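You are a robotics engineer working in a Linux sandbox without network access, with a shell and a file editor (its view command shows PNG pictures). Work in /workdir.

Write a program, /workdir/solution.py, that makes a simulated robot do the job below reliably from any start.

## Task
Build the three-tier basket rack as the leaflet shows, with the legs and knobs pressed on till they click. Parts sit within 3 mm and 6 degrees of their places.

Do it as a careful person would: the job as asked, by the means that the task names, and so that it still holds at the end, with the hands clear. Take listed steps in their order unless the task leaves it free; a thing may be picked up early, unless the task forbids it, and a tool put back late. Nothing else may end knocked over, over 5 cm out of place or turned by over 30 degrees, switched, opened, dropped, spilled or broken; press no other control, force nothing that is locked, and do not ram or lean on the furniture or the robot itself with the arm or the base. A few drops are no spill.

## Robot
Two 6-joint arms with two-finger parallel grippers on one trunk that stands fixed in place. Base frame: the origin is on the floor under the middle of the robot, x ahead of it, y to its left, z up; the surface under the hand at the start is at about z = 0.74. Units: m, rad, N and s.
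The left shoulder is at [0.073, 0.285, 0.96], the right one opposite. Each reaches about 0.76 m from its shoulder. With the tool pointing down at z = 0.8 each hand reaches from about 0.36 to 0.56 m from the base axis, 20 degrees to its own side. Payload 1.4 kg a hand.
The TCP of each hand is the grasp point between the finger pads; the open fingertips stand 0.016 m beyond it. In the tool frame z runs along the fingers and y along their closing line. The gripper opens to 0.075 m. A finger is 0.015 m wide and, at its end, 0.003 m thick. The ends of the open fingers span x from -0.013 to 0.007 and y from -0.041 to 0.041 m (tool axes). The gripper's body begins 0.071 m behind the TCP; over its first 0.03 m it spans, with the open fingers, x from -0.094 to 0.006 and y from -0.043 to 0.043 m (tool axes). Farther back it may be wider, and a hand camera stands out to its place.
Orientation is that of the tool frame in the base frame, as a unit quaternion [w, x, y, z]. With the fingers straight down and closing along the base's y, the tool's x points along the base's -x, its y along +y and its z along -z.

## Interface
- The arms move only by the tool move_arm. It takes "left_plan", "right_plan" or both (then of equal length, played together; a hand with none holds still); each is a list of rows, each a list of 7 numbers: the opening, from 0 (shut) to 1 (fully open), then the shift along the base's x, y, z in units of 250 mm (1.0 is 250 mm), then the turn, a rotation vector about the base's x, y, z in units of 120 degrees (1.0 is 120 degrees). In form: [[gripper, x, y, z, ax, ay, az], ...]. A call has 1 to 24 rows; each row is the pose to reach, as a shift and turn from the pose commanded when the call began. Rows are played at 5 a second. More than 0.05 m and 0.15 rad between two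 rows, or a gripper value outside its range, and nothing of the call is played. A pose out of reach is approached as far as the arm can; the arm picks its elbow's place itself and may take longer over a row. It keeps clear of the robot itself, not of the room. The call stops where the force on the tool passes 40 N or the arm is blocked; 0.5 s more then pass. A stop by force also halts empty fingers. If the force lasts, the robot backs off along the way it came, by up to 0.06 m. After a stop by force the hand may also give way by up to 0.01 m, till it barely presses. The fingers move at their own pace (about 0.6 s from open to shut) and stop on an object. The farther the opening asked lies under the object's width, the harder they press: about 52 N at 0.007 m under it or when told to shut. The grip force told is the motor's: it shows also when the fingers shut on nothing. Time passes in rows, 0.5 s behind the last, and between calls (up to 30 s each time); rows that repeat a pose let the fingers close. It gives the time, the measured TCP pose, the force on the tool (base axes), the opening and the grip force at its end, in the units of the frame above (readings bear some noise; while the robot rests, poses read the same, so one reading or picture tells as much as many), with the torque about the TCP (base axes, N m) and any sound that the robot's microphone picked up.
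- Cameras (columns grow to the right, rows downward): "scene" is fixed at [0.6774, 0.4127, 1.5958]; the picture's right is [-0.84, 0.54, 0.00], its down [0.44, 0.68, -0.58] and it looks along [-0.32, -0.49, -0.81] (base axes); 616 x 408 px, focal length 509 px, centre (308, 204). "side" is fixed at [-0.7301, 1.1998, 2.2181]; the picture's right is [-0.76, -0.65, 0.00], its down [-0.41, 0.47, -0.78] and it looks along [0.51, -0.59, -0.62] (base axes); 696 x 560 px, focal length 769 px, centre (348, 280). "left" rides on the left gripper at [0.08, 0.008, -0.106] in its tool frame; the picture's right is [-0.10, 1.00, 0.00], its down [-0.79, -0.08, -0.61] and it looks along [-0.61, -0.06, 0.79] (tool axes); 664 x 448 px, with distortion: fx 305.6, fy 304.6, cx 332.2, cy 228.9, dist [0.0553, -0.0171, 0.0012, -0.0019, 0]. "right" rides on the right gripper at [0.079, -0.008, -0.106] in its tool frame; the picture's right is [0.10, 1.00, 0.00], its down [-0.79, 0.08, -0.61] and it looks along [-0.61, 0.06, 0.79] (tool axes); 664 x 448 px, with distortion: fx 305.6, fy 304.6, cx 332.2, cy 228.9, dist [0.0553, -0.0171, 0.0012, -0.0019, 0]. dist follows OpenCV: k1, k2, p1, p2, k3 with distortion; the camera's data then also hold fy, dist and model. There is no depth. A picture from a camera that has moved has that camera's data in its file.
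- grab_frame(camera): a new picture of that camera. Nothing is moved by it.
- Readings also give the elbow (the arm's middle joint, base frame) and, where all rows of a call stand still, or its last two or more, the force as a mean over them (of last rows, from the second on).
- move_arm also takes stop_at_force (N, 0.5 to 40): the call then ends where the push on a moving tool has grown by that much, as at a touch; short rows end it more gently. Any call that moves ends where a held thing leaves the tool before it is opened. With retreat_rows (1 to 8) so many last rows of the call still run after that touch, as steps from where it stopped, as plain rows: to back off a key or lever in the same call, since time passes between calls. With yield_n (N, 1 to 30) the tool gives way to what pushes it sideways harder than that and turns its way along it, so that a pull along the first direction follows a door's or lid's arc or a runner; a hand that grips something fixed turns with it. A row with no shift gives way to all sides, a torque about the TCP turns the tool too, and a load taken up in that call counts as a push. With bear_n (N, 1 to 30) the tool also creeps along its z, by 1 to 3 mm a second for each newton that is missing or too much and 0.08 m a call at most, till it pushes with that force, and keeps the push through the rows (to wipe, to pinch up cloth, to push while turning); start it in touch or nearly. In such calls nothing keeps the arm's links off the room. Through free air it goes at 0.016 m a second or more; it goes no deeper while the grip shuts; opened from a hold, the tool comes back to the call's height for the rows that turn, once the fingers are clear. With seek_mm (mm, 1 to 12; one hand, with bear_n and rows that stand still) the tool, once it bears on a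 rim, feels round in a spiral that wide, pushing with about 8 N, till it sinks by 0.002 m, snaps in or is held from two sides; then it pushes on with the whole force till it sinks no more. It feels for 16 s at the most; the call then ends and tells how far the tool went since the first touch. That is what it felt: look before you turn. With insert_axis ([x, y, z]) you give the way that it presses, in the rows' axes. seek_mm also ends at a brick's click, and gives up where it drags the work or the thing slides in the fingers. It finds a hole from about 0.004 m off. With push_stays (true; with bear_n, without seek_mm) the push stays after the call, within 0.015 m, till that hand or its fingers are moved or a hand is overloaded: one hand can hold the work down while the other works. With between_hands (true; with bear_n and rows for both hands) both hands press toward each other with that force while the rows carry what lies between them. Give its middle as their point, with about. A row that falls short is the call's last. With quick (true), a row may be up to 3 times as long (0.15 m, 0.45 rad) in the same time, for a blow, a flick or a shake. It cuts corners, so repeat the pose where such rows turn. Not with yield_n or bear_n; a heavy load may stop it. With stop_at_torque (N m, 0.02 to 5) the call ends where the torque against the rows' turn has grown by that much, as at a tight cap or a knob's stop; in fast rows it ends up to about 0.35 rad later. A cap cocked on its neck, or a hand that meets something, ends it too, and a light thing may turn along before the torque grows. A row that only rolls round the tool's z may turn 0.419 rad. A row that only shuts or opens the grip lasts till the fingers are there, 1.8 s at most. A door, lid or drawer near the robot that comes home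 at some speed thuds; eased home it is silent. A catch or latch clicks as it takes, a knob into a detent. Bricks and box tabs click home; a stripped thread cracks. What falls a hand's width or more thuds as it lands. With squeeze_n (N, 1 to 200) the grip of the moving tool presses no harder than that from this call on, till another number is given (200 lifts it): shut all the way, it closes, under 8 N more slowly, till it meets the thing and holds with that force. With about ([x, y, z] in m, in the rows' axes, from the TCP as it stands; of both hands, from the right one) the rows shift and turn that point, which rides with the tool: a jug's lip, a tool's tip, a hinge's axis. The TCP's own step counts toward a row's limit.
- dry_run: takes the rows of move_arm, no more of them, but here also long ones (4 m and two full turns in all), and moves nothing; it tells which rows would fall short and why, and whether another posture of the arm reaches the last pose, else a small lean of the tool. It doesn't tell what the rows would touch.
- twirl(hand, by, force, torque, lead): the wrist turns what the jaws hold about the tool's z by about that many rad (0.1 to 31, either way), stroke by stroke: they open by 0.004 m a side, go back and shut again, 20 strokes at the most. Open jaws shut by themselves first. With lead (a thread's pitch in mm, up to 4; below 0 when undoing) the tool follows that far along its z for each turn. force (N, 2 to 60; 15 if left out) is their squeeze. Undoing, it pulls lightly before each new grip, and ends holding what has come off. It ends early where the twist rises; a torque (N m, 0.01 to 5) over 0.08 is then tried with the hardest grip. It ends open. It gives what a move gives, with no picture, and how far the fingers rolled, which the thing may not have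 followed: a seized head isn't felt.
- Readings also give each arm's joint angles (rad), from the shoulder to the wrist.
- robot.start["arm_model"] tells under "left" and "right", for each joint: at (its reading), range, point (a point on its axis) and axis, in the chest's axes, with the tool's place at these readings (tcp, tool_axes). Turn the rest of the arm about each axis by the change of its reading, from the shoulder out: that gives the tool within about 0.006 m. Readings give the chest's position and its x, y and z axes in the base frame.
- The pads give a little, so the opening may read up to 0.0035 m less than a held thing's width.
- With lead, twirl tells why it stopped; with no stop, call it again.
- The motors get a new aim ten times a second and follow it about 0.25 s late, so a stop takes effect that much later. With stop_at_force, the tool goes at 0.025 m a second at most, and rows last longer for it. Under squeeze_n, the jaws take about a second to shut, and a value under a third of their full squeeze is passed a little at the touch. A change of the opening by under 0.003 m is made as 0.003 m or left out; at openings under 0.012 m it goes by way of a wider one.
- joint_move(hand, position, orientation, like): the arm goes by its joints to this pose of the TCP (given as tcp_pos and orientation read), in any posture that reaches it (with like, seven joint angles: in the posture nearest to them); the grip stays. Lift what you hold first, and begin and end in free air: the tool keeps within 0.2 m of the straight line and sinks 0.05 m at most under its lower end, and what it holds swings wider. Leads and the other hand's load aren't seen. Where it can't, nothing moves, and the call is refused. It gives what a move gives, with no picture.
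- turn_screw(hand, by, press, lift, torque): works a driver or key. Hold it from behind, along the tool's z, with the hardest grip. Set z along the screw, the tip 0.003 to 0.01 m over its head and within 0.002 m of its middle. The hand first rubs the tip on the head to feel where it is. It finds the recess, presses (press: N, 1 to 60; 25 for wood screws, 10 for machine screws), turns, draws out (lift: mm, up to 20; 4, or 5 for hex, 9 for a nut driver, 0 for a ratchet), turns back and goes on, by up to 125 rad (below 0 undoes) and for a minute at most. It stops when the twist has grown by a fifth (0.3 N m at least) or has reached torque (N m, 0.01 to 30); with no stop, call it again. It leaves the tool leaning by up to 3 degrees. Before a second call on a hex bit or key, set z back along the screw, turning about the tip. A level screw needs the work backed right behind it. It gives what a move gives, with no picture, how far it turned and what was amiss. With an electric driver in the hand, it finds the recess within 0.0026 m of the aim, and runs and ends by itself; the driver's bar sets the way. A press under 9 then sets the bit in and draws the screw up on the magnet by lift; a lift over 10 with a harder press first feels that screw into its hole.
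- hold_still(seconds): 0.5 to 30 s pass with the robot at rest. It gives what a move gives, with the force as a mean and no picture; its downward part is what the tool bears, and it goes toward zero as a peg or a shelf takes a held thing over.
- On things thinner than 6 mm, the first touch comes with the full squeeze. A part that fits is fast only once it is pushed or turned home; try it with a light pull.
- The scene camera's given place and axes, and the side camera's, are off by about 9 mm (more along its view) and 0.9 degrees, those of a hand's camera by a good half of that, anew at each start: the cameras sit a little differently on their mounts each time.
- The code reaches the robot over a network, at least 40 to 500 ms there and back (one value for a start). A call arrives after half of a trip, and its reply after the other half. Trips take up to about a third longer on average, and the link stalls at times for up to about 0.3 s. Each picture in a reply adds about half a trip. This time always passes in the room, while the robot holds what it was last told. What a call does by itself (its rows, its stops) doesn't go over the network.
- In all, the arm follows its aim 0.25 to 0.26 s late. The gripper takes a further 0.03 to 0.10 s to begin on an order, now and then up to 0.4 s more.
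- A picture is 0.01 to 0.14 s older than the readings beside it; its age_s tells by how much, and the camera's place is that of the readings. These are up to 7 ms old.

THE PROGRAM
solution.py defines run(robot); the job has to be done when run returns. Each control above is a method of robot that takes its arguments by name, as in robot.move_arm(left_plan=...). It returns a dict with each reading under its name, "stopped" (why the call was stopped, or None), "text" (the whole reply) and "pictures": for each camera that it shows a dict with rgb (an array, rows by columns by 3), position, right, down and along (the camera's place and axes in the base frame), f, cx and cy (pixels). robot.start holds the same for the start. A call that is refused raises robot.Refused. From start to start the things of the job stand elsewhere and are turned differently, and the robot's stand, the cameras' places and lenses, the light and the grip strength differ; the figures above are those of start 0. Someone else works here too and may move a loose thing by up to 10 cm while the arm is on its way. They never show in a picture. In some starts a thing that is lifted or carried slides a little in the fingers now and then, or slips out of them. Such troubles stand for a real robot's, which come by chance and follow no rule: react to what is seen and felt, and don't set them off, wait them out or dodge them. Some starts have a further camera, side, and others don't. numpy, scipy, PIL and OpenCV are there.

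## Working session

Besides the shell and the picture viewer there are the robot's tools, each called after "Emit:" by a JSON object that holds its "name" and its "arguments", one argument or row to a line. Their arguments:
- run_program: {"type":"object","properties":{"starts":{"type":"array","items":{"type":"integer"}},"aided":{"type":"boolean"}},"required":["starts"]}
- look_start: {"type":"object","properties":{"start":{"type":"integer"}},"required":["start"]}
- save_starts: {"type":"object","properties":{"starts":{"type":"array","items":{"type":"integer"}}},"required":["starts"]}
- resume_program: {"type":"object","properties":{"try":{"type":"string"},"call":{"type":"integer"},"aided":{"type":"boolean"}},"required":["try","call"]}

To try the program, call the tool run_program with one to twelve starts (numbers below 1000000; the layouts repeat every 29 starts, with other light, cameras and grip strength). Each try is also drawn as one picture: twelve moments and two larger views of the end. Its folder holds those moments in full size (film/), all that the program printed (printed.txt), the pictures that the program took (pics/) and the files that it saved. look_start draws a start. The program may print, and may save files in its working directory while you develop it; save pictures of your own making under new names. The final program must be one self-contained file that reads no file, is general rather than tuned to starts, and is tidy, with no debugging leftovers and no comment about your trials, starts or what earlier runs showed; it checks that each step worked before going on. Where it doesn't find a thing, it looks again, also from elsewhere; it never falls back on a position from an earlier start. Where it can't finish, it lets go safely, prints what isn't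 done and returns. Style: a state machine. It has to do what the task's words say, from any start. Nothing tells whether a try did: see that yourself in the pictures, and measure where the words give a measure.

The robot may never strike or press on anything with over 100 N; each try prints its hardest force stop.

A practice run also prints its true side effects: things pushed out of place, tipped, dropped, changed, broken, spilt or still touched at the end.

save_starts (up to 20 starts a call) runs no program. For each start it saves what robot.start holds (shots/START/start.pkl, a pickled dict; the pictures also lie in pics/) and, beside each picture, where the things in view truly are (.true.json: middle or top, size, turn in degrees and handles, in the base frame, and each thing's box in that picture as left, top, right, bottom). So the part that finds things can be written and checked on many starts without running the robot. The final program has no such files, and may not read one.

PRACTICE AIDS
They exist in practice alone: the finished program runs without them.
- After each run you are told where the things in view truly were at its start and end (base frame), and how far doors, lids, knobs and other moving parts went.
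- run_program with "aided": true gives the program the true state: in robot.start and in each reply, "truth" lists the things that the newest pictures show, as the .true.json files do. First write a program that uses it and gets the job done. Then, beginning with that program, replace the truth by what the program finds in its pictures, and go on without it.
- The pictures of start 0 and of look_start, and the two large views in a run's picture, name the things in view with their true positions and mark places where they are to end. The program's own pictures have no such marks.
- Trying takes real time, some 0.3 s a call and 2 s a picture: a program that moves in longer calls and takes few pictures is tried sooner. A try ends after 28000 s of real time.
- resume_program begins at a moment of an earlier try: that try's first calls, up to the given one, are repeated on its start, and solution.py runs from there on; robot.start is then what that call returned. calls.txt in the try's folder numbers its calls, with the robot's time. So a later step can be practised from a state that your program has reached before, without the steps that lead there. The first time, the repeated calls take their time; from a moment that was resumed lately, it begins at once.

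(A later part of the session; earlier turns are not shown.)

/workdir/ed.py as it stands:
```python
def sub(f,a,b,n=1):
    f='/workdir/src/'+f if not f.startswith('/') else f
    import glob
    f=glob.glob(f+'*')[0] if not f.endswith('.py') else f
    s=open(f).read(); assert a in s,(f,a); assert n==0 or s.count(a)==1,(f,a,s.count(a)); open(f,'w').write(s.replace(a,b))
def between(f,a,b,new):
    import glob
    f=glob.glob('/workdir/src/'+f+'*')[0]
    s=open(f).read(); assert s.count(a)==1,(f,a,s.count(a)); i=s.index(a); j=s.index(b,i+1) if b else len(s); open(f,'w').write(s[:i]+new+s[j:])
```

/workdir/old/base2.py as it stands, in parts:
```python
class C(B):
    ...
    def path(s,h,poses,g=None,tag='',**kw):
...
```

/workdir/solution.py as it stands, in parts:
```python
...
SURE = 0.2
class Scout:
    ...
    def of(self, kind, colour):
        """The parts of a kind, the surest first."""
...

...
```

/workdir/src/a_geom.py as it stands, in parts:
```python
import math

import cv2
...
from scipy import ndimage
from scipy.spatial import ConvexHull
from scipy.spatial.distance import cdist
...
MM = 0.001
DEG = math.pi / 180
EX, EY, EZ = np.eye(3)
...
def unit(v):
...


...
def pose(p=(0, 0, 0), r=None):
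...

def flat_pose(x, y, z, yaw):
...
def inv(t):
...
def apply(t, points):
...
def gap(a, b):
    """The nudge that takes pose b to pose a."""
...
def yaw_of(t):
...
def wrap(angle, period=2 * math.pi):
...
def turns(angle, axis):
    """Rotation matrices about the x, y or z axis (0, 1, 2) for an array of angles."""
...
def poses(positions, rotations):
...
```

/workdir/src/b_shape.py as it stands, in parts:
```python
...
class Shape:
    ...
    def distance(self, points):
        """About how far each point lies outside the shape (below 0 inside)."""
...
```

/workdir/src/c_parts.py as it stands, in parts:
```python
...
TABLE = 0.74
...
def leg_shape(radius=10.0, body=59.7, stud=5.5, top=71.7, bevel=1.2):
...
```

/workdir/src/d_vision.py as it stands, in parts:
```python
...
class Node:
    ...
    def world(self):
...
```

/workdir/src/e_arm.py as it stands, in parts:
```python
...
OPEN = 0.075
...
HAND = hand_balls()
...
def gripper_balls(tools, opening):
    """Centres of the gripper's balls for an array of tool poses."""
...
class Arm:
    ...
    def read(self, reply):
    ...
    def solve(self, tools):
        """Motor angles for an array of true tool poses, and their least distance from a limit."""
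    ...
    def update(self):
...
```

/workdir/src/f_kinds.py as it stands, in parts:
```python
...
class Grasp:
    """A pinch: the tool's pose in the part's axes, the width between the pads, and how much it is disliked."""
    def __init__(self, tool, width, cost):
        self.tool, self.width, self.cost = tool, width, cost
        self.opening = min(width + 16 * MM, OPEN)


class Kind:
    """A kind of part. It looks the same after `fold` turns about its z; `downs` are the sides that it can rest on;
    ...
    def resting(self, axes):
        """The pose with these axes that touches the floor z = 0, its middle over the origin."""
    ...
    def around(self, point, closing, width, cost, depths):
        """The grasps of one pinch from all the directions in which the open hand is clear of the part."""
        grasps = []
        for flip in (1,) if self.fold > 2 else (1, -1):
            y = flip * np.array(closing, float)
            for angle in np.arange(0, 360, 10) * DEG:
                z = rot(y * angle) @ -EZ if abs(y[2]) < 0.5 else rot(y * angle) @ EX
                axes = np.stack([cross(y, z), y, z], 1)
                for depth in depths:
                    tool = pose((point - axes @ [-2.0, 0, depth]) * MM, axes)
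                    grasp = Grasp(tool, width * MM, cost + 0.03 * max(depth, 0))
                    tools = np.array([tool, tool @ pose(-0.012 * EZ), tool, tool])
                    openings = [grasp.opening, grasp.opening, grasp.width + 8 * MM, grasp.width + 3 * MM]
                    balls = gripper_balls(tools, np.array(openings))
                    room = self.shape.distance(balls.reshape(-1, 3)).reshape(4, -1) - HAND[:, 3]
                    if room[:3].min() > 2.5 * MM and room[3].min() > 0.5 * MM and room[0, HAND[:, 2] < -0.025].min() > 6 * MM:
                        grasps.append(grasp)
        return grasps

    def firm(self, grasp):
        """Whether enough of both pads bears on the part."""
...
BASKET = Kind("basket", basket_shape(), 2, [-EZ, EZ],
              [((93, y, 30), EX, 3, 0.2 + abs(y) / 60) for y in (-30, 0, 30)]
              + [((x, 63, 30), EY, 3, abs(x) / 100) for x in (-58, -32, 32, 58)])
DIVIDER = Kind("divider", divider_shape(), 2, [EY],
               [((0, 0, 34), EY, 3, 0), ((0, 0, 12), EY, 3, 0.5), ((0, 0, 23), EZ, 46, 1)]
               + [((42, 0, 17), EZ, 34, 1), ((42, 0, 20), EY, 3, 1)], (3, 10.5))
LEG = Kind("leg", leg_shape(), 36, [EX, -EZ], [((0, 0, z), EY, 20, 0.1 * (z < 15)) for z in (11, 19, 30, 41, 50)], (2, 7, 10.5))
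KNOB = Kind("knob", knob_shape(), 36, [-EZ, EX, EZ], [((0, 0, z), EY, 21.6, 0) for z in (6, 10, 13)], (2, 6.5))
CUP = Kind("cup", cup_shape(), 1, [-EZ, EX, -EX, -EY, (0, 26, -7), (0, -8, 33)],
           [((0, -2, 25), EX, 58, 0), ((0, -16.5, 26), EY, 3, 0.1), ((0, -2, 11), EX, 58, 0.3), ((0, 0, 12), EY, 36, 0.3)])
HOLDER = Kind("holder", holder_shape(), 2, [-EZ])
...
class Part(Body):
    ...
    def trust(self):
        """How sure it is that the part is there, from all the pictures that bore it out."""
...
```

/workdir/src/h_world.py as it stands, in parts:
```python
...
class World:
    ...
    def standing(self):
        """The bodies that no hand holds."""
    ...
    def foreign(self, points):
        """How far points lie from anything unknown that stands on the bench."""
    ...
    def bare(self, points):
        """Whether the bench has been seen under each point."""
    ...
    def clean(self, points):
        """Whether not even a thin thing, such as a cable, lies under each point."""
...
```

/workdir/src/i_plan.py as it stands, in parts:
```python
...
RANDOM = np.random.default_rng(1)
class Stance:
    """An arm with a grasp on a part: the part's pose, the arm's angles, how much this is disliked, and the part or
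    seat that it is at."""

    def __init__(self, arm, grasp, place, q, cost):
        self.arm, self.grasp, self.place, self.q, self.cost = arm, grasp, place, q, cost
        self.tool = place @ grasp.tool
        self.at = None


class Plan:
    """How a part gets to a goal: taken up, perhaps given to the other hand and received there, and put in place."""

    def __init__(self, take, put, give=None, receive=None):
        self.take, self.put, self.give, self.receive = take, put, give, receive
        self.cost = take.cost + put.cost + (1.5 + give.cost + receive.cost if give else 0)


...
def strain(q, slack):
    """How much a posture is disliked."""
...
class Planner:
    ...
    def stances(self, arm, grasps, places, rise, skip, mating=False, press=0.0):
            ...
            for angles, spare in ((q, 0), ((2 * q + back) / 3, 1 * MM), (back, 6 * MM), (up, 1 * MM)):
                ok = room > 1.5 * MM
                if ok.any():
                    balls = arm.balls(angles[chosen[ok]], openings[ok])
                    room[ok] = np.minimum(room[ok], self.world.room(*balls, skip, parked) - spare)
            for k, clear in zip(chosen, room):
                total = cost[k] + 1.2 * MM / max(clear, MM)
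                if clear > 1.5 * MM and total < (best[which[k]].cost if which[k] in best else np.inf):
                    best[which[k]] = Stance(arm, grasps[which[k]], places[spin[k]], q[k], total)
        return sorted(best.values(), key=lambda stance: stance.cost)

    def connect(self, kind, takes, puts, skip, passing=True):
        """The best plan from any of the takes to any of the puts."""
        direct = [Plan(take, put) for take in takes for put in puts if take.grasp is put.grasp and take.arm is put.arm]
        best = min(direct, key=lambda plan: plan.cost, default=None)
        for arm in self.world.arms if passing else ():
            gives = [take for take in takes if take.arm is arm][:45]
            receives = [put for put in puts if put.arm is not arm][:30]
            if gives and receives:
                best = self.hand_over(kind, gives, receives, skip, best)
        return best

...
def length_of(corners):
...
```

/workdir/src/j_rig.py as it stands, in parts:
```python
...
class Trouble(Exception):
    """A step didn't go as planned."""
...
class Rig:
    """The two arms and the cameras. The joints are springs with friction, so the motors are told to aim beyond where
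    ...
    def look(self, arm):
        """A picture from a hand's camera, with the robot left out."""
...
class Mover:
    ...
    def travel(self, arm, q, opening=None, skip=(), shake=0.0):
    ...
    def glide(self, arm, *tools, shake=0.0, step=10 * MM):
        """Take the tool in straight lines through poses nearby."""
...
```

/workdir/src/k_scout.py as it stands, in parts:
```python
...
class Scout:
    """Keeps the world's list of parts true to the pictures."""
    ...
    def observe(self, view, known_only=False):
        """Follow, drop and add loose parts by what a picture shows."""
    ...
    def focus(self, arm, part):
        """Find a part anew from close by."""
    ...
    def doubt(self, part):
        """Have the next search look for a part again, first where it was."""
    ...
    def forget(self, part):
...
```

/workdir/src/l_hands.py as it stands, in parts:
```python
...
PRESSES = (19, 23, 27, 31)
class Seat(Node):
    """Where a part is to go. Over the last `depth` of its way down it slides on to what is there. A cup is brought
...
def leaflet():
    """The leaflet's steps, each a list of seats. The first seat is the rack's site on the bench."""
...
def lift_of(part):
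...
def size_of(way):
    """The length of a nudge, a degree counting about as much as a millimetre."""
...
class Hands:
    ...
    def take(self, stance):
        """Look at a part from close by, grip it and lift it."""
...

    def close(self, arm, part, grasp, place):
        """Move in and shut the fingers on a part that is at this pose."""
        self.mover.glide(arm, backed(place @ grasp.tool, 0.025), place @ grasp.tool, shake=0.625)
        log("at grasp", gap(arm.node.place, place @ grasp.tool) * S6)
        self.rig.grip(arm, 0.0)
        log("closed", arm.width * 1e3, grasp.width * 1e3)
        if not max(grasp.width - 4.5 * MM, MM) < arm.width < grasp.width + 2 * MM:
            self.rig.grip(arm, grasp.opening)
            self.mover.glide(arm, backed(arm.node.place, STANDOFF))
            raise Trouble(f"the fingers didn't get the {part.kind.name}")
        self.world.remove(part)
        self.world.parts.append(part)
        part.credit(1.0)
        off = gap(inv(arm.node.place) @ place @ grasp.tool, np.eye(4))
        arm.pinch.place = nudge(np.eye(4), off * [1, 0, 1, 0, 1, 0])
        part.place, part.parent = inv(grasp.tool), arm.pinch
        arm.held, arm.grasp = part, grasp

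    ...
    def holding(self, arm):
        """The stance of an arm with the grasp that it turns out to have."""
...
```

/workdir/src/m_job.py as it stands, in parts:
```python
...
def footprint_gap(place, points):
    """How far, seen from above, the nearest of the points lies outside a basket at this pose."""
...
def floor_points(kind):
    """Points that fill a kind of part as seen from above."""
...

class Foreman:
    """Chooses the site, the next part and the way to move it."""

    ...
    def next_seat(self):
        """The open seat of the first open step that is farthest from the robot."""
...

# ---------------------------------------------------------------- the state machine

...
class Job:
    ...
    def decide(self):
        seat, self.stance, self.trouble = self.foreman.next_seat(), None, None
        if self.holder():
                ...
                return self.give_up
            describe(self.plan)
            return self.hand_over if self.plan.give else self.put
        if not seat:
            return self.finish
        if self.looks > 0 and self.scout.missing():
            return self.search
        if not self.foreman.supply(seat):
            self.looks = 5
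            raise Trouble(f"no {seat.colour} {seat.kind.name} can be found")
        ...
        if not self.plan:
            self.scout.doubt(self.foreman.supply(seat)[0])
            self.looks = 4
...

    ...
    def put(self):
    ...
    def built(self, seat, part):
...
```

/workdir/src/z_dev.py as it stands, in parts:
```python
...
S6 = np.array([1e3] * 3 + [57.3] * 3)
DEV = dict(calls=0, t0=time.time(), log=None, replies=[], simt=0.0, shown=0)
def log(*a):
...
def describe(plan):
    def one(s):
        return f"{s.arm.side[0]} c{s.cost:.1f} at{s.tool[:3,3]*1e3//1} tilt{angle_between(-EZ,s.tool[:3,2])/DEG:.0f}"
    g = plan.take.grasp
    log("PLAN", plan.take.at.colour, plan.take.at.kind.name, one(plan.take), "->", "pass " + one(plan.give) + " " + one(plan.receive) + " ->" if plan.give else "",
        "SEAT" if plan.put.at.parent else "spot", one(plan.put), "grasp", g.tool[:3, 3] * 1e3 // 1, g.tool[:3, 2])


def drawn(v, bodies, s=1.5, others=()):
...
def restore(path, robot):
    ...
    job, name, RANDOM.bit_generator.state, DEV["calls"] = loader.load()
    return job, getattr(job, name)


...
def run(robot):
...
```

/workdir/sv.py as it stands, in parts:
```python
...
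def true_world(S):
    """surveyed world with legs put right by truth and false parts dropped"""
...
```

View /workdir/tmp/a.png

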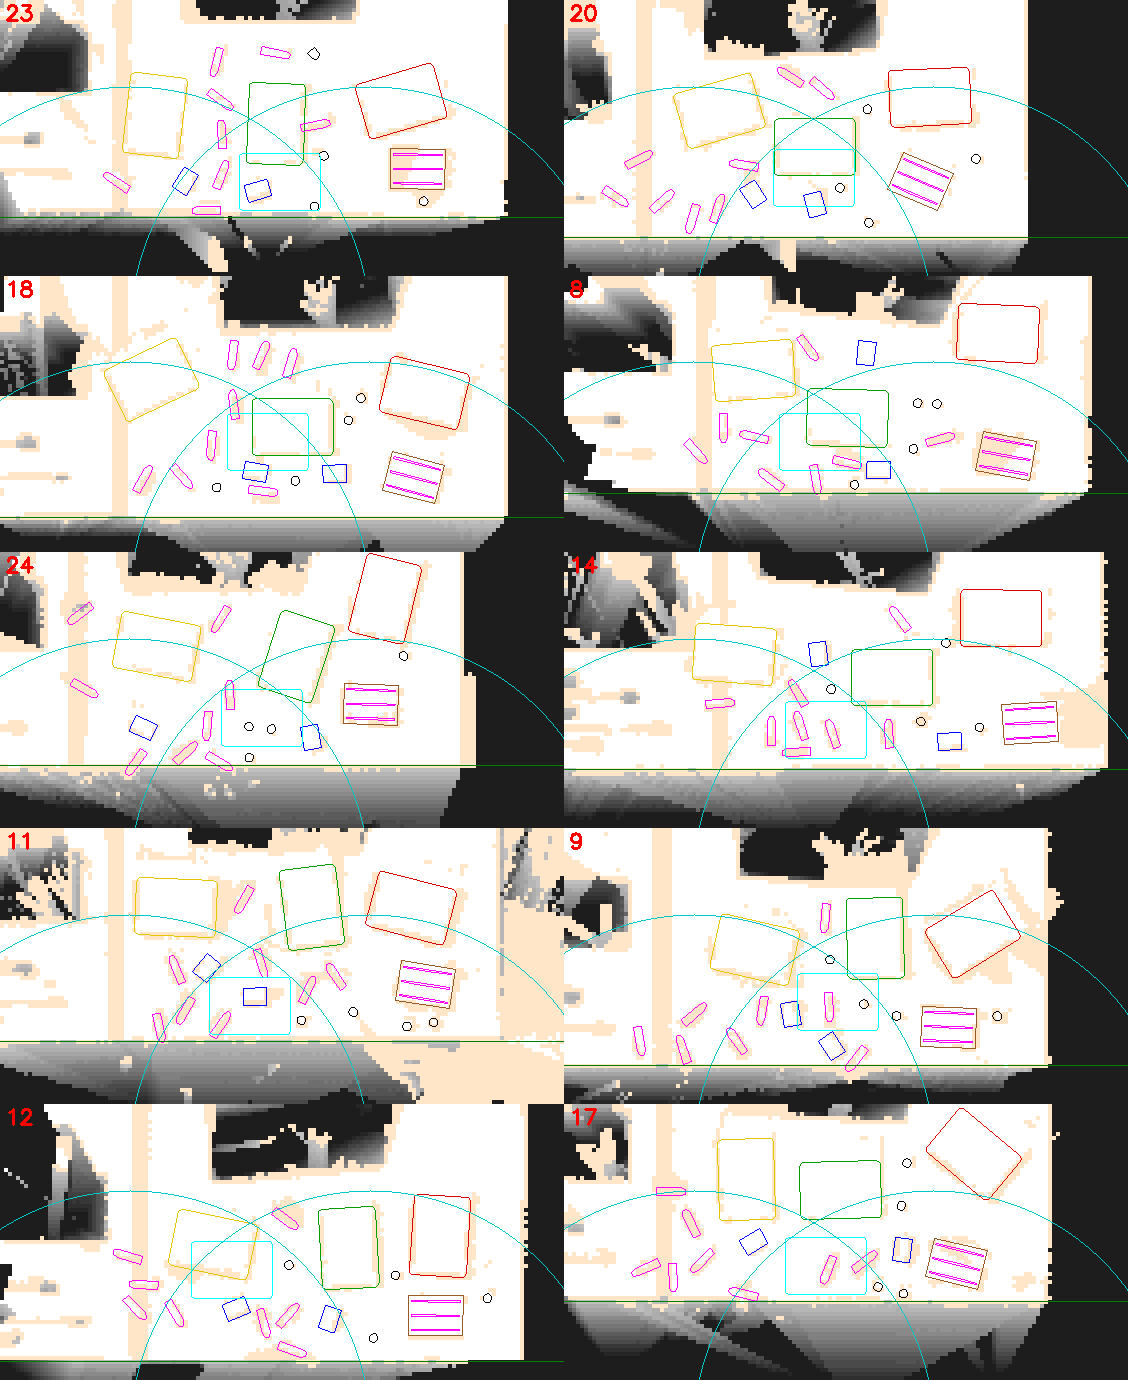

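```bash
cd /workdir && cat > e1.py <<'E'
from ed import *
sub('f_','np.arange(0, 360, 10) * DEG','np.arange(0, 360, 9) * DEG')
sub('f_','''[((0, 0, z), EY, 20, 0.1 * (z < 15)) for z in (11, 19, 30, 41, 50)], (2, 7, 10.5))''','''[((0, 0, z), EY, 20, cost) for z, cost in ((6, 0.8), (11, 0.1), (19, 0), (30, 0), (41, 0), (50, 0), (55, 0.8))], (2, 7, 10.5))''')
sub('f_','''LEG = Kind("leg", leg_shape(), 36, [EX, -EZ], [''','''LEG = Kind("leg", leg_shape(), 36, [EX, -EZ],
           [''')
sub('f_','self.opening = min(width + 16 * MM, OPEN)','self.opening = min(width + 16 * MM, OPEN) * (width > 0)')
sub('i_','''    """An arm with a grasp on a part: the part's pose, the arm's angles, how much this is disliked, and the part or
    seat that it is at."""

    def __init__(self, arm, grasp, place, q, cost):
        self.arm, self.grasp, self.place, self.q, self.cost = arm, grasp, place, q, cost
        self.tool = place @ grasp.tool
        self.at = None
''','''    """An arm with a grasp on a part: the part's pose, the arm's angles, how much this is disliked, the part or seat
    that it is at, and angles that it passes on its way in and out."""

    def __init__(self, arm, grasp, place, q, cost, sweep=()):
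        self.arm, self.grasp, self.place, self.q, self.cost = arm, grasp, place, q, cost
        self.tool = place @ grasp.tool
        self.at, self.sweep = None, np.array([q, *sweep])

    def balls(self):
        centres, radii = self.arm.balls(self.sweep, self.grasp.opening)
        return centres.reshape(-1, 3), np.tile(radii, len(centres))

    def clearance(self, shape, place):
        centres, radii = self.balls()
        return (shape.distance(apply(inv(place), centres)) - radii).min()


class Stroke(Stance):
    """The shut fingers come down on the far side of a part and rake it nearer. The tool goes through four poses."""

    def __init__(self, arm, part, tools, sweep, cost):
        super().__init__(arm, Grasp(inv(part.world()) @ tools[1], 0, 0), part.world(), sweep[1], cost, sweep)
        self.tools = tools
        self.raked = apply(pose(tools[2, :3, 3] - tools[1, :3, 3] + 5 * MM * EZ) @ part.world(), part.kind.skin)

    def balls(self):
        centres, radii = super().balls()
        return np.vstack([centres, self.raked]), np.append(radii, np.zeros(len(self.raked)))
''')
sub('i_','''        self.cost = take.cost + put.cost + (1.5''','''        self.cost = take.cost + (put.cost if put else 0) + (1.5''')
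sub('i_','def __init__(self, take, put, give=None, receive=None):','def __init__(self, take, put=None, give=None, receive=None):')
sub('i_','''perhaps given to the other hand and received there, and put in place."""''','''perhaps given to the other hand and received there, and put in place.
    A plan with no put is a stroke."""''')
sub('i_','places[spin[k]], q[k], total)','places[spin[k]], q[k], total, (back[k], up[k]))')
sub('i_','''    def connect(''','''    def strokes(self, arm, part, skip):
        """The strokes with which an arm can rake a part toward its foot."""
        middle, top = part.middle() * [1, 1, 0], apply(part.world(), part.shape.corners)[:, 2].max()
        outward, line = unit((middle - arm.foot) * [1, 1, 0]), np.arange(-part.shape.radius, part.shape.radius, MM)
        depths = part.shape.distance(apply(inv(part.world()), middle + (top - 3 * MM) * EZ + line[:, None] * outward))
        ridge = line[depths < max(depths.min(), 0) + MM]
        beyond, tilt, roll, pull = (grid.ravel() for grid in np.meshgrid(
            np.linspace(ridge[0] + 12 * MM, ridge[-1] + 18 * MM, 6), np.arange(20, 70, 3) * DEG,
            np.array([-100, -90, -70, -35, 0, 35, 70, 90, 100]) * DEG, [0.06, 0.035]))
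        axes = turns(math.atan2(outward[1], outward[0]), 2) @ turns(math.pi - tilt, 1) @ turns(roll, 2)
        bottoms = gripper_balls(poses(np.zeros(3), axes), 0.0)[..., 2] - HAND[:, 3]
        low = max(top - 0.025, TABLE + 4 * MM)
        points = middle + beyond[:, None] * outward - 14 * MM * axes[..., 2] * [1, 1, 0] + (low - bottoms.min(1))[:, None] * EZ
        lift, back = (top + 0.015 - low) * EZ, pull[:, None] * outward
        tools = poses(np.stack([points + lift, points, points - back, points - back + lift], 1), axes[:, None])
        q, slack = arm.solve(tools)
        spare = bottoms[:, HAND[:, 2] < -0.025].min(1) - bottoms.min(1)
        cost = 4 + 1.5 * tilt + 20 * np.minimum(beyond.max() - beyond, 0.03) - 25 * pull + 0.3 * strain(q[:, 1], slack.min(1))
        order = [k for k in np.argsort(cost) if slack[k].min() > 0.04 and spare[k] > 5 * MM]
        parked, found = arm.other.balls(arm.other.parking, OPEN), []
        for k in order[:20] + order[20::len(order) // 30 + 1]:
            stroke = Stroke(arm, part, tools[k], q[k], cost[k])
            if self.world.room(*stroke.balls(), skip, parked) > 2 * MM:
                found.append(stroke)
        return found

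    def connect(''')
sub('l_','''    def close(self, arm, part, grasp, place):''','''    def rake(self, stroke):
        """Look at a part from close by, rake it nearer and look for it again."""
        arm, part = stroke.arm, stroke.at
        arm.trim = np.eye(4)
        self.rig.grip(arm, 0.0)
        self.mover.travel(arm, stroke.sweep[1], shake=0.75)
        self.scout.focus(arm, part)
        strokes = self.planner.strokes(arm, part, [part])
        if not strokes:
            raise Trouble(f"there is no room to rake the {part.kind.name} nearer")
        stroke = min(strokes, key=lambda new: new.cost + 30 * size_of(gap(new.tool, stroke.tool)))
        self.mover.travel(arm, stroke.sweep[1], shake=0.75)
        self.scout.forget(part)
        self.mover.glide(arm, *stroke.tools[1:3], step=4 * MM)
        log("raked", gap(arm.node.place, stroke.tools[2]) * S6, arm.force)
        self.mover.glide(arm, stroke.tools[3], shake=0.75)
        self.scout.observe(self.rig.look(arm))

    def close(self, arm, part, grasp, place):''')
between('m_','class Foreman:','''# ---------------------------------------------------------------- the state machine''','''def cheapest(options):
    return min(filter(None, options), key=lambda option: option.cost, default=None)


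def first(options):
    return next(filter(None, options), None)


class Foreman:
    """Chooses the site, the next part and the way to move it."""

    def __init__(self, world, planner, scout):
        self.world, self.planner, self.scout = world, planner, scout
        self.steps = leaflet()
        self.site = self.steps[0][0]
        self.failures, self.stuck, self.reserved = [], [], []
        self.costs = {}
        self.area = None

    def open_seats(self):
        return [seat for step in self.steps for seat in step if not seat.part]

    def step(self):
        """The open seats of the first step that has any, the farthest from the robot first."""
        step = first([seat for seat in step if not seat.part] for step in self.steps) or []
        return sorted(step, key=lambda seat: -seat.world()[0, 3])

    def supply(self):
        """The parts that would do for this step."""
        seat = self.step()[0]
        return [part for part in self.scout.of(seat.kind, seat.colour) if not part.built and part.trust() >= SURE]

    def loose_parts(self):
        return [part for part in self.world.parts if not part.built and part.kind is not HOLDER]

    def on_site(self):
        """The parts that keep the first basket off the site."""
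        return [part for part in self.loose_parts() if not self.site.part and part.colour != self.site.colour
                and footprint_gap(self.site.world(), apply(part.world(), floor_points(part.kind))) < 0.012]

    def choose_site(self):
        """Where both arms can reach all of the rack, with little in the way."""
        green = self.supply()[0]
        others = [(part, apply(part.world(), floor_points(part.kind))) for part in self.world.parts if part is not green]

        def cost(place):
            x, y = place[:2, 3]
            total = ((x - 0.435) / 0.04) ** 4 + ((y + 0.02) / 0.07) ** 4 + (wrap(yaw_of(place) - 90 * DEG, math.pi) / (14 * DEG)) ** 2
            for part, points in others:
                room = footprint_gap(place, points)
                if part.kind is HOLDER:
                    total += max(0.1 - room, 0) * 40 + 100 * (room < 0.03)
                else:
                    total += (50 if part in self.stuck else 6 if part.kind is BASKET else 1) * (room < 0.015) + 0.4 * (room < 0.035)
            points = apply(place, floor_points(BASKET))
            return total + 30 * (~self.world.bare(points)).mean() + 2000 * max(self.world.near + 0.018 - points[:, 0].min(), 0)

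        options = [flat_pose(x, y, TABLE, yaw * DEG) for x in np.arange(0.39, 0.505, 0.01) for y in np.arange(-0.15, 0.11, 0.015)
                   for yaw in (80, 90, 100)]
        self.site.place = min(options, key=cost)
        if self.area is None:
            kit = np.vstack([points for _, points in others] + [apply(place, BASKET.skin) for place in (green.place, self.site.place)])
            self.area = ConvexHull(kit[:, :2]).equations

    def ranked(self, stances, at):
        """The stances at a part or seat, the best first; those like one that has failed are disliked."""
        for stance in stances:
            stance.at = at
            stance.cost += sum(math.exp(-(size_of(gap(stance.tool, failed.tool)) / 0.03) ** 2)
                               for failed in self.failures if failed.arm is stance.arm)
        return sorted(stances, key=lambda stance: stance.cost)

    def takes(self, part, place=None, skip=()):
        place = part.world() if place is None else place
        return self.ranked([stance for arm in self.world.arms for stance in self.planner.stances(
            arm, part.kind.grasps, place @ part.kind.spins, lift_of(part), [part, *skip])], part)

    def puts(self, seat, skip, takes=None):
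        """The stances at a seat; with takes, only those with their grasps."""
        stances = []
        for arm in self.world.arms:
            grasps = seat.kind.grasps + ([arm.grasp] if arm.held else [])
            if takes is not None:
                grasps = list(dict.fromkeys(take.grasp for take in takes if take.arm is arm))
            if grasps:
                stances += self.planner.stances(arm, grasps, seat.world() @ seat.kind.spins, seat.rise, skip, bool(seat.parent),
                                                PRESSES[1] * seat.clicks)
        return self.ranked(stances, seat)

    def ways(self, part, seats=()):
        """The takes of a part, or else the strokes, if no loose part were in the way and these seats were filled."""
        self.world.ghosts, skip = [seat.ghost for seat in seats], self.loose_parts()
        ways = self.takes(part, skip=skip)
        if part.parent is None and (not ways or ways[0].cost > 4):
            ways = self.ranked(ways + [stroke for arm in self.world.arms for stroke in self.planner.strokes(arm, part, skip)], part)
        self.world.ghosts = []
        return ways

    def effort(self, part, seats=()):
        """The cost of the best of these ways."""
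        key = (part.middle() // 0.005).tobytes(), (self.site.place // 0.01).tobytes(), len(self.open_seats()) - len(seats)
        if key not in self.costs:
            self.costs[key] = min([way.cost + 3 * isinstance(way, Stroke) for way in self.ways(part, seats)] + [99])
        return self.costs[key]

    def before(self, part):
        """The open seats that are filled before the last such part is needed, and that part's step."""
        seats = self.open_seats()
        last = max(k for k, seat in enumerate(seats) if (seat.kind, seat.colour) == (part.kind, part.colour))
        return seats[:last], next([seat for seat in step if not seat.part] for step in self.steps if seats[last] in step)

    def urgent(self):
        """The parts that the rack is about to shut off. Of this step's own parts, those that it will shut off later too."""
        step, found = self.step(), []
        for part in self.loose_parts():
            if part.trust() >= SURE and any((seat.kind, seat.colour) == (part.kind, part.colour) for seat in self.open_seats()):
                seats = self.before(part)[0] if part in self.supply() else step
                if self.effort(part, seats) > 2.5 and self.effort(part, seats) > self.effort(part) + 0.8:
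                    found.append(part)
        return sorted(found, key=lambda part: (part in self.supply(), self.effort(part)))

    def bring(self, takes):
        """The best plan that takes a part of this step to one of the step's far seats."""
        step = self.step()
        seats = [seat for seat in step if seat.world()[0, 3] > step[0].world()[0, 3] - 0.06
                 and all(way.clearance(seat.kind.shape, seat.world()) > 4 * MM for way in self.reserved)]
        takes = [take for take in takes if take.at in self.supply() and not self.on_site()]
        skip = [take.at for take in takes[:1] if take.at is take.arm.held or step[0] is self.site]
        return cheapest(self.planner.connect(seat.kind, takes, self.puts(seat, skip), skip) for seat in seats if takes)

    def spots(self, part, rest, teams):
        """Free places for a part on the bench, among the kit and near an arm of each team, with their costs; the best first."""
        count = 500
        centres = np.vstack([RANDOM.uniform([0.26, -0.55], [0.62, 0.5], (2 * count, 2)), RANDOM.normal(part.middle()[:2], 0.08, (count, 2))])
        places = poses(np.c_[centres, np.full(3 * count, TABLE)], turns(RANDOM.uniform(0, 2 * math.pi, 3 * count), 2)) @ rest
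        points = floor_points(part.kind) @ np.swapaxes(places[:, :3, :3], 1, 2) + places[:, None, :3, 3]
        points[..., 2] = TABLE + 0.012
        others = cKDTree(np.vstack([apply(other.world(), floor_points(other.kind))[:, :2]
                                    for other in self.world.standing() if other is not part]))
        ok = self.world.bare(points).all(1) & (points[..., 0].min(1) > self.world.near + 0.025)
        ok &= others.query(places[:, :2, 3])[0] > 0.016
        spots = []
        for place, own in zip(places[ok], points[ok]):
            room = others.query(own[:, :2])[0].min() - 0.008
            off_site = footprint_gap(self.site.world(), own)
            if room > 0.008 and off_site > 0.03 and (room := min(room, self.world.foreign(own).min() - 0.01)) > 0.008:
                outside = (own[:, :2] @ self.area[:, :2].T + self.area[:, 2]).max()
                reaches = np.array([min(np.linalg.norm((place[:3, 3] - arm.foot)[:2]) for arm in arms) for arms in teams if arms])
                spots.append((0.02 / min(room, 0.04) + 0.05 / min(off_site, 0.1) + 2 * off_site + 25 * max(outside, 0)
                              + ((reaches.max() - 0.36) / 0.2) ** 2 + 10 * (~self.world.clean(own)).mean() ** 0.5, place))
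        spots.sort(key=lambda spot: spot[0])
        return (spot for spot in spots if all(way.clearance(part.shape, spot[1]) > 8 * MM for way in self.reserved))

    def set_aside(self, part, takes):
        """A plan that lays a part on a free spot from which it can later be taken to its seat."""
        kind, best, least = part.kind, None, np.inf
        filled, step = self.before(part)
        ghosts = self.world.ghosts = [seat.ghost for seat in filled]
        later = [put for seat in step for put in self.puts(seat, self.loose_parts() + [part, seat.ghost])]
        self.world.ghosts = []
        teams = [{stance.arm for stance in stances} for stances in (takes, later if kind in (CUP, BASKET) else ())]
        for count, (cost, place) in enumerate(self.spots(part, kind.rests[0], teams)):
            if count > 40 or cost + (4.0 if count < 12 else 6.0) > least:
                break
            plan = self.planner.connect(kind, takes, self.puts(Seat(kind, part.colour, place), [part], takes), [part], False)
            if plan and cost + plan.cost < least:
                self.world.ghosts = ghosts
                again = self.takes(part, place)
                self.world.ghosts = []
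                then = self.planner.connect(kind, again, later, [part], False)
                cost += plan.cost + (then.cost if then else again[0].cost + 5 if again else np.inf)
                if cost < least:
                    best, least = plan, cost
        log("aside", kind.name, least)
        return best

    def put_down(self, holding):
        """A plan that leaves a held part on the bench anyhow."""
        part, kind = holding.at, holding.at.kind
        for rest in kind.rests[:1 if kind is BASKET else None] + [kind.resting(holding.place[:3, :3])]:
            for _, place in itertools.islice(self.spots(part, rest, [[holding.arm]]), 100):
                puts = self.puts(Seat(kind, part.colour, place), [part], [holding])
                if puts:
                    return Plan(holding, puts[0])
        return None

    def blockers(self, way):
        return [part for part in self.loose_parts() if part is not way.at and way.clearance(part.shape, part.world()) < 4 * MM]

    def shift(self, part, depth=2):
        """A plan that takes a part to its seat if it is due, or else to a better spot, or that clears the way to it."""
        takes = [take for take in self.takes(part) if take.cost < self.effort(part) + 2]
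        plan = takes and (self.bring(takes) or part.kind is not DIVIDER and self.set_aside(part, takes))
        if plan or not depth:
            return plan or None
        ways = {}
        for way in self.ways(part):
            ways.setdefault((isinstance(way, Stroke), *self.blockers(way)), way)
        if takes and not ways.get((True,)):
            ways.update({(True,): stroke for stroke in self.planner.strokes(takes[0].arm, part, [part])[:1] if part.parent is None and takes[0].cost > 2.5})
        costs = {key: way.cost + sum(3 if other.kind is BASKET else 1.5 for other in key[1:]) for key, way in ways.items()}
        for key in sorted(ways, key=costs.get)[:4]:
            ways[key].at = part
            if key == (True,):
                return Plan(ways[key])
            self.reserved.append(ways[key])
            plan = first(self.shift(other, depth - 1) for other in key[1:] if all(other is not way.at for way in self.reserved))
            self.reserved.pop()
            if plan:
                return plan
        return None

    def plan(self):
        """The next move of a part, or None."""
        if not self.site.part:
            for _ in range(3):
                plan = first(self.shift(part) for part in self.urgent())
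                for part in sorted(self.on_site(), key=lambda part: (part.kind is not BASKET, self.effort(part))):
                    plan = plan or self.shift(part)
                    if not plan:
                        self.stuck.append(part)
                        self.choose_site()
                        break
                else:
                    break
        else:
            plan = first(self.shift(part) for part in self.urgent())
        supply = sorted(self.supply(), key=self.effort)
        plan = plan or self.bring(sorted((take for part in supply for take in self.takes(part)), key=lambda take: take.cost))
        return plan or first(self.shift(part) for part in supply)

    def replan(self, holding, persist):
        """What to do with a part that is in the hand: go on to its seat, or lay it down to take it anew."""
        part, plan = holding.at, self.bring([holding])
        if plan and (part.kind is DIVIDER or persist and part.kind.firm(holding.grasp)):
            return plan
        return self.set_aside(part, [holding]) or self.put_down(holding) or plan


''')
sub('a_','import math\n','import itertools\nimport math\n')
sub('a_','import ConvexHull','import ConvexHull, cKDTree')
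sub('m_','seat, self.stance, self.trouble = self.foreman.next_seat(), None, None','seat, self.stance, self.trouble = first(self.foreman.step()), None, None')
sub('m_','if not self.foreman.supply(seat):','if not self.foreman.supply():')
sub('m_','self.scout.doubt(self.foreman.supply(seat)[0])','self.scout.doubt(self.foreman.supply()[0])')
sub('m_','''        describe(self.plan)
        return self.take
''','''        describe(self.plan)
        return self.take if self.plan.put else self.rake

    def rake(self):
        self.stance, self.looks, self.detours = self.plan.take, max(self.looks, 4), self.detours + 1
        self.hands.rake(self.stance)
        return self.decide
''')
sub('z_','''    g = plan.take.grasp
''','''    g = plan.take.grasp
    if not plan.put:
        t = plan.take
        return log("PLAN RAKE", t.at.kind.name, t.at.middle()[:2] * 1e3 // 1, one(t), f"roll{t.q[5]/DEG:.0f} pull{np.linalg.norm(t.tools[2]-t.tools[1])*1e3:.0f} beyond{np.linalg.norm((apply(t.tool,EZ*.014)-t.at.middle())[:2])*1e3:.0f}")
''')
sub('z_','''    if not plan.put:''','''    if not plan.put:''')
sub('z_','''    return job, getattr(job, name)''','''    for k, v in dict(stuck=[], reserved=[], costs={}).items(): job.foreman.__dict__.setdefault(k, v)
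    return job, getattr(job, name)''')
E
python3 e1.py; cat > sim.py <<'E'
exec(open('sv.py').read())
import io
SR=np.random.default_rng(0)
def draw(self,arm,path,opening,shake):
    arm.q=np.array(path[-1]); arm.aim=arm.q-arm.sag
    if opening is not None and not arm.held: arm.opening=arm.width=min(opening,OPEN)
    arm.update(); ST['len']+=length_of(path)
Rig.draw=draw
def grip(self,arm,opening): arm.opening=arm.width=opening
Rig.grip=grip
def push(self,arm,q,point,force,shake=0): self.clicks+=np.linalg.norm(force)>10
Rig.push=push
Rig.look=lambda self,arm:None
_close=Hands.close
def close(self,arm,part,grasp,place):
    self.rig.grip=lambda a,o: setattr(a,'width',grasp.width); _close(self,arm,part,grasp,place); del self.rig.grip
Hands.close=close
Hands.find_held=lambda s,v,a:True
Hands.sight=lambda s,a,seat=None,held=True:None
Hands.peek=lambda s,a,seat:None
Hands.check=lambda s,a,p,seat:True
Scout.focus=lambda s,a,p:None
def search(s):
    for p in s.world.parts: p.credits=1
Scout.search=search
Scout.observe=lambda s,v:None
class OK: edges=score=shown=1
locate=lambda *a:OK
_rake=Hands.rake
def rake(self,stroke):
    part=stroke.at; _rake(self,stroke)
    d=(stroke.tools[2]-stroke.tools[1])[:3,3]*SR.uniform(0.5,0.9)
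    m=part.middle(); part.place=pose(m+d)@flat_pose(0,0,0,SR.normal(0,0.2))@pose(-m)@part.place; part.credits=1; self.world.parts.append(part)
Hands.rake=rake
ST={}
def perturb(job,n):
    W=job.world
    for _ in range(n):
        p=job.foreman.loose_parts()[SR.integers(len(job.foreman.loose_parts()))]; old=p.place
        for _ in range(100):
            a=SR.uniform(0,6.28); m=apply(old,p.shape.middle); p.place=pose(m+SR.uniform(.03,.1)*np.array([math.cos(a),math.sin(a),0]))@flat_pose(0,0,0,SR.normal(0,0.5))@pose(-m)@old
            pts=apply(p.place,floor_points(p.kind))
            if W.bare(pts).all() and pts[:,0].min()>W.near and min(np.linalg.norm((p.middle()-a.foot)[:2]) for a in W.arms)<.69 and all(cdist(pts[:,:2],apply(o.world(),floor_points(o.kind))[:,:2]).min()>.014 for o in W.parts if o is not p): break
        else: p.place=old
def simulate(S,seed=0,verbose=False):
    global SR,print
    job=true_world(S); SR=np.random.default_rng(seed+S); job.looks=0; job.troubles=job.detours=0
    if seed: perturb(job,4)
    RANDOM.bit_generator.state=np.random.default_rng(seed).bit_generator.state
    ST.update(len=0); out=io.StringIO(); DEV['log']=out; t0=time.process_time()
    say=print; print=lambda *a: log('PRINT',*a)
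    try: job.run(job.decide)
    except Exception: log('CRASH',traceback.format_exc())
    print=say; L=out.getvalue().split('\n'); open(f'tmp/sim_{S}_{seed}.txt','w').write(out.getvalue())
    P=[l for l in L if ' PLAN ' in l]; pr=[l.split('PRINT ')[1] for l in L if 'PRINT' in l]
    mx=max([float(x[1:]) for l in P if 'SEAT' in l for x in l.split('SEAT')[1].split()[1:2]]+[0])
    print(S,seed,'site',job.foreman.site.place[:2,3],'aside',sum(' spot ' in l for l in P)-1,'rake',sum('RAKE' in l for l in P),'pass',sum('pass' in l for l in P),'maxput',mx,f'cpu {time.process_time()-t0:.0f}','CRASH'*('CRASH' in out.getvalue()),[p[:60] for p in dict.fromkeys(pr) if p!='The rack is built.'],flush=True)
    return job
if __name__=='__main__':
    for S in eval(sys.argv[1]): simulate(S,int(sys.argv[2]) if len(sys.argv)>2 else 0)
E
(timeout 560 python3 sim.py '[20,0]' > tmp/o0.txt 2>&1 & timeout 560 python3 sim.py '[23]'; wait; cat tmp/o0.txt); grep 'PLAN\|PRINT\|aside\|site\|CRASH\|Error' tmp/sim_23_0.txt | cut -c1-170
```

```text
23 0 site [ 0.42 -0.08] aside 27 rake 5 pass 3 maxput 4.6 cpu 121  ['there is no way to bring a black knob to its place', 'Not done: black knob, black knob, black knob, blue cup, blue']
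20 0 site [0.43 0.  ] aside 3 rake 4 pass 3 maxput 3.6 cpu 117  ['there is no way to bring a white leg to its place', 'Not done: white leg, red basket, white divider, black knob, ']
0 0 site [0.42 0.  ] aside 4 rake 0 pass 3 maxput 1.3 cpu 98  []
[26 0s 1c] site [ 0.42 -0.08] 90.0
[26 0s 4c] aside knob 3.8263837816416886
[26 0s 4c] PLAN black knob r c0.5 at[ 356. -162.  759.] tilt0 ->  spot r c0.5 at[ 448. -290.  759.] tilt0 grasp [-2.  0. 19.] [ 0.  0. -1.]
[26 0s 4c] aside cup 4.564662842746418
[26 0s 4c] PLAN blue cup r c0.4 at[418. -17. 768.] tilt9 ->  spot r c0.6 at[ 369. -279.  768.] tilt9 grasp [ -3. -17.  28.] [ 0.16  0.   -0.99]
[26 0s 5c] aside knob 4.330503644925743
[26 0s 5c] PLAN black knob r c0.5 at[ 483. -186.  759.] tilt0 ->  spot r c0.5 at[ 508. -246.  759.] tilt0 grasp [-2.  0. 19.] [ 0.  0. -1.]
[26 0s 5c] PLAN green basket r c0.5 at[472. -65. 772.] tilt9 ->  spot r c0.5 at[417.  17. 772.] tilt9 grasp [93.  2. 32.] [ 0.   -0.16 -0.99]
[26 0s 8c] PLAN white divider r c0.4 at[ 416. -417.  784.] tilt9 ->  SEAT r c0.3 at[417. -76. 782.] tilt9 grasp [-3.  0. 36.] [ 0.16  0.   -0.99]
[26 0s 11c] PLAN RAKE leg [742. -64.] r c4.3 at[743. -64. 755.] tilt53 roll99 pull60 beyond12
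[26 0s 13c] PLAN RAKE leg [697. -80.] r c3.7 at[715. -74. 757.] tilt41 roll98 pull60 beyond27
[26 0s 14c] PLAN RAKE leg [666. -91.] r c3.5 at[689. -83. 758.] tilt35 roll-95 pull60 beyond32
[26 0s 20c] PLAN white leg r c1.0 at[ 605. -116.  758.] tilt27 ->  SEAT r c3.4 at[472.  19. 838.] tilt63 grasp [ 8.  0. 56.] [-0.89  0.   -0.45]
[26 0s 28c] PLAN white leg l c1.4 at[347. 127. 759.] tilt36 ->  SEAT l c1.0 at[ 473. -158.  836.] tilt54 grasp [-10.   0.  54.] [ 0.81  0.   -0.59]
[26 0s 38c] PLAN white leg l c1.0 at[412. 322. 760.] tilt27 ->  SEAT l c1.3 at[ 354. -157.  803.] tilt63 grasp [-11.   0.  21.] [ 0.89  0.   -0.45]
[26 0s 54c] PLAN white leg r c1.2 at[ 557. -143.  760.] tilt27 ->  SEAT r c1.6 at[352.   8. 795.] tilt63 grasp [-11.   0.  13.] [ 0.89  0.   -0.45]
[26 0s 57c] PLAN yellow basket l c0.6 at[493. 245. 772.] tilt18 ->  SEAT l c0.5 at[417.  17. 873.] tilt18 grasp [93.  2. 32.] [ 0.   -0.31 -0.95]
[26 0s 59c] PLAN white divider r c0.5 at[ 452. -417.  784.] tilt18 ->  SEAT r c0.3 at[417. -76. 883.] tilt18 grasp [ 2.  0. 36.] [-0.31  0.   -0.95]
[26 0s 69c] PLAN white leg r c1.0 at[414.  79. 760.] tilt9 -> pass r c0.8 at[ 271. -183.  856.] tilt41 l c0.5 at[ 257. -144.  864.] tilt81 -> SEAT l c0.3 at[477.  16. 933
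[26 0s 74c] PLAN white leg l c1.9 at[507.  71. 760.] tilt10 -> pass l c0.4 at[330. 183. 878.] tilt39 r c0.5 at[332. 138. 898.] tilt67 -> SEAT r c0.3 at[ 477. -166.  933.]
[26 0s 78c] PLAN RAKE leg [624.  73.] l c3.2 at[642.  65. 758.] tilt26 roll-97 pull60 beyond26
[26 0s 91c] PLAN white leg l c1.6 at[602. 108. 760.] tilt13 -> pass l c0.2 at[382. 129. 837.] tilt59 r c0.5 at[394. 105. 875.] tilt25 -> SEAT r c0.4 at[357.  11. 938.] ti
[26 0s 91c] PLAN RAKE leg [719.  84.] l c4.2 at[698.  90. 757.] tilt38 roll95 pull60 beyond13
[26 0s 95c] PLAN white leg l c2.2 at[647. 101. 757.] tilt36 ->  SEAT l c4.6 at[ 363. -159.  945.] tilt54 grasp [ 7.  0. 62.] [-0.81  0.   -0.59]
[26 0s 96c] PLAN red basket r c0.7 at[ 592. -290.  771.] tilt36 ->  SEAT r c0.7 at[416.  17. 973.] tilt36 grasp [93.  3. 31.] [ 0.   -0.59 -0.81]
[26 0s 97c] PLAN white divider r c0.6 at[ 488. -417.  783.] tilt27 ->  SEAT r c0.5 at[416. -76. 984.] tilt27 grasp [ 3.  0. 35.] [-0.45  0.   -0.89]
[26 0s 99c] PLAN black knob r c1.0 at[ 505. -247.  757.] tilt27 ->  SEAT r c0.6 at[ 475. -167. 1001.] tilt27 grasp [-5.  0. 17.] [ 0.45  0.   -0.89]
[26 0s 100c] aside knob 4.149194292242901
[26 0s 100c] PLAN black knob r c0.5 at[ 369. -435.  759.] tilt0 ->  spot r c0.5 at[ 513. -286.  759.] tilt0 grasp [-2.  0. 19.] [ 0.  0. -1.]
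[26 0s 101c] aside knob 4.137779607813701
[26 0s 101c] PLAN black knob r c0.5 at[ 447. -290.  759.] tilt0 ->  spot r c0.5 at[ 454. -290.  759.] tilt0 grasp [-2.  0. 19.] [ 0.  0. -1.]
[26 0s 102c] aside knob 4.192863488644996
[26 0s 102c] PLAN black knob r c0.5 at[ 454. -290.  759.] tilt0 ->  spot r c0.5 at[ 451. -299.  759.] tilt0 grasp [-2.  0. 19.] [ 0.  0. -1.]
[26 0s 103c] aside knob 4.10625035797339
[26 0s 103c] PLAN black knob r c0.5 at[ 451. -299.  759.] tilt0 ->  spot r c0.5 at[ 453. -305.  759.] tilt0 grasp [-2.  0. 19.] [ 0.  0. -1.]
[26 0s 104c] aside knob 4.146332390591405
[26 0s 104c] PLAN black knob r c0.5 at[ 452. -305.  759.] tilt0 ->  spot r c0.5 at[ 454. -305.  759.] tilt0 grasp [-2.  0. 19.] [ 0.  0. -1.]
[26 0s 105c] aside knob 4.219136528218335
[26 0s 105c] PLAN black knob r c0.5 at[ 454. -305.  759.] tilt0 ->  spot r c0.5 at[ 460. -300.  759.] tilt0 grasp [-2.  0. 19.] [ 0.  0. -1.]
[26 0s 106c] aside knob 4.138304163631229
[26 0s 106c] PLAN black knob r c0.5 at[ 460. -300.  759.] tilt0 ->  spot r c0.5 at[ 455. -296.  759.] tilt0 grasp [-2.  0. 19.] [ 0.  0. -1.]
[26 0s 107c] aside knob 4.1109017722727925
[26 0s 107c] PLAN black knob r c0.5 at[ 455. -296.  759.] tilt0 ->  spot r c0.5 at[ 455. -298.  759.] tilt0 grasp [-2.  0. 19.] [ 0.  0. -1.]
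[26 0s 108c] aside knob 4.220092815339785
[26 0s 108c] PLAN black knob r c0.5 at[ 455. -298.  759.] tilt0 ->  spot r c0.5 at[ 459. -278.  759.] tilt0 grasp [-2.  0. 19.] [ 0.  0. -1.]
[26 0s 109c] aside knob 4.076354393661391
[26 0s 109c] PLAN black knob r c0.5 at[ 459. -278.  759.] tilt0 ->  spot r c0.5 at[ 456. -303.  759.] tilt0 grasp [-2.  0. 19.] [ 0.  0. -1.]
[26 0s 110c] aside knob 4.1279478340506035
[26 0s 110c] PLAN black knob r c0.5 at[ 456. -303.  759.] tilt0 ->  spot r c0.5 at[ 456. -305.  759.] tilt0 grasp [-2.  0. 19.] [ 0.  0. -1.]
[26 0s 110c] aside knob 4.106896150955933
[26 0s 110c] PLAN black knob r c0.5 at[ 456. -305.  759.] tilt0 ->  spot r c0.5 at[ 454. -297.  759.] tilt0 grasp [-2.  0. 19.] [ 0.  0. -1.]
[26 0s 111c] aside knob 4.181470812759486
[26 0s 111c] PLAN black knob r c0.5 at[ 454. -297.  759.] tilt0 ->  spot r c0.5 at[ 451. -303.  759.] tilt0 grasp [-2.  0. 19.] [ 0.  0. -1.]
[26 0s 112c] aside knob 4.155423695252621
[26 0s 112c] PLAN black knob r c0.5 at[ 451. -303.  759.] tilt0 ->  spot r c0.5 at[ 455. -283.  759.] tilt0 grasp [-2.  0. 19.] [ 0.  0. -1.]
[26 0s 113c] aside knob 4.070793772731273
[26 0s 113c] PLAN black knob r c0.5 at[ 455. -283.  759.] tilt0 ->  spot r c0.5 at[ 456. -302.  759.] tilt0 grasp [-2.  0. 19.] [ 0.  0. -1.]
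[26 0s 114c] aside knob 4.122072223411689
[26 0s 114c] PLAN black knob r c0.5 at[ 456. -302.  759.] tilt0 ->  spot r c0.5 at[ 452. -307.  759.] tilt0 grasp [-2.  0. 19.] [ 0.  0. -1.]
[26 0s 115c] aside knob 4.156601327733817
[26 0s 115c] PLAN black knob r c0.5 at[ 452. -307.  759.] tilt0 ->  spot r c0.5 at[ 455. -306.  759.] tilt0 grasp [-2.  0. 19.] [ 0.  0. -1.]
[26 0s 116c] aside knob 4.190826393622979
[26 0s 116c] PLAN black knob r c0.5 at[ 455. -306.  759.] tilt0 ->  spot r c0.5 at[ 457. -279.  759.] tilt0 grasp [-2.  0. 19.] [ 0.  0. -1.]
[26 0s 117c] aside knob 4.146715817564558
[26 0s 117c] PLAN black knob r c0.5 at[ 457. -279.  759.] tilt0 ->  spot r c0.5 at[ 456. -289.  759.] tilt0 grasp [-2.  0. 19.] [ 0.  0. -1.]
[26 0s 118c] aside knob 4.200417230293937
[26 0s 118c] PLAN black knob r c0.5 at[ 456. -289.  759.] tilt0 ->  spot r c0.5 at[ 458. -305.  759.] tilt0 grasp [-2.  0. 19.] [ 0.  0. -1.]
[26 0s 119c] aside knob 4.165728569494146
[26 0s 119c] PLAN black knob r c0.5 at[ 458. -305.  759.] tilt0 ->  spot r c0.5 at[ 452. -290.  759.] tilt0 grasp [-2.  0. 19.] [ 0.  0. -1.]
[26 0s 120c] aside knob 4.086845813926649
[26 0s 120c] PLAN black knob r c0.5 at[ 452. -290.  759.] tilt0 ->  spot r c0.5 at[ 455. -303.  759.] tilt0 grasp [-2.  0. 19.] [ 0.  0. -1.]
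[26 0s 120c] aside knob 4.097551433268703
[26 0s 120c] PLAN black knob r c0.5 at[ 455. -303.  759.] tilt0 ->  spot r c0.5 at[ 456. -298.  759.] tilt0 grasp [-2.  0. 19.] [ 0.  0. -1.]
[26 0s 121c] aside knob 4.15032661456582
[26 0s 121c] PLAN black knob r c0.5 at[ 456. -298.  759.] tilt0 ->  spot r c0.5 at[ 452. -289.  759.] tilt0 grasp [-2.  0. 19.] [ 0.  0. -1.]
[26 0s 121c] PRINT there is no way to bring a black knob to its place
[26 0s 121c] PRINT there is no way to bring a black knob to its place
[26 0s 121c] PRINT there is no way to bring a black knob to its place
[26 0s 121c] PRINT there is no way to bring a black knob to its place
[26 0s 121c] PRINT there is no way to bring a black knob to its place
[26 0s 121c] PRINT there is no way to bring a black knob to its place
[26 0s 121c] PRINT there is no way to bring a black knob to its place
[26 0s 121c] PRINT there is no way to bring a black knob to its place
[26 0s 121c] PRINT there is no way to bring a black knob to its place
[26 0s 121c] PRINT there is no way to bring a black knob to its place
[26 0s 121c] PRINT there is no way to bring a black knob to its place
[26 0s 121c] PRINT there is no way to bring a black knob to its place
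[26 0s 121c] PRINT Not done: black knob, black knob, black knob, blue cup, blue cup
```

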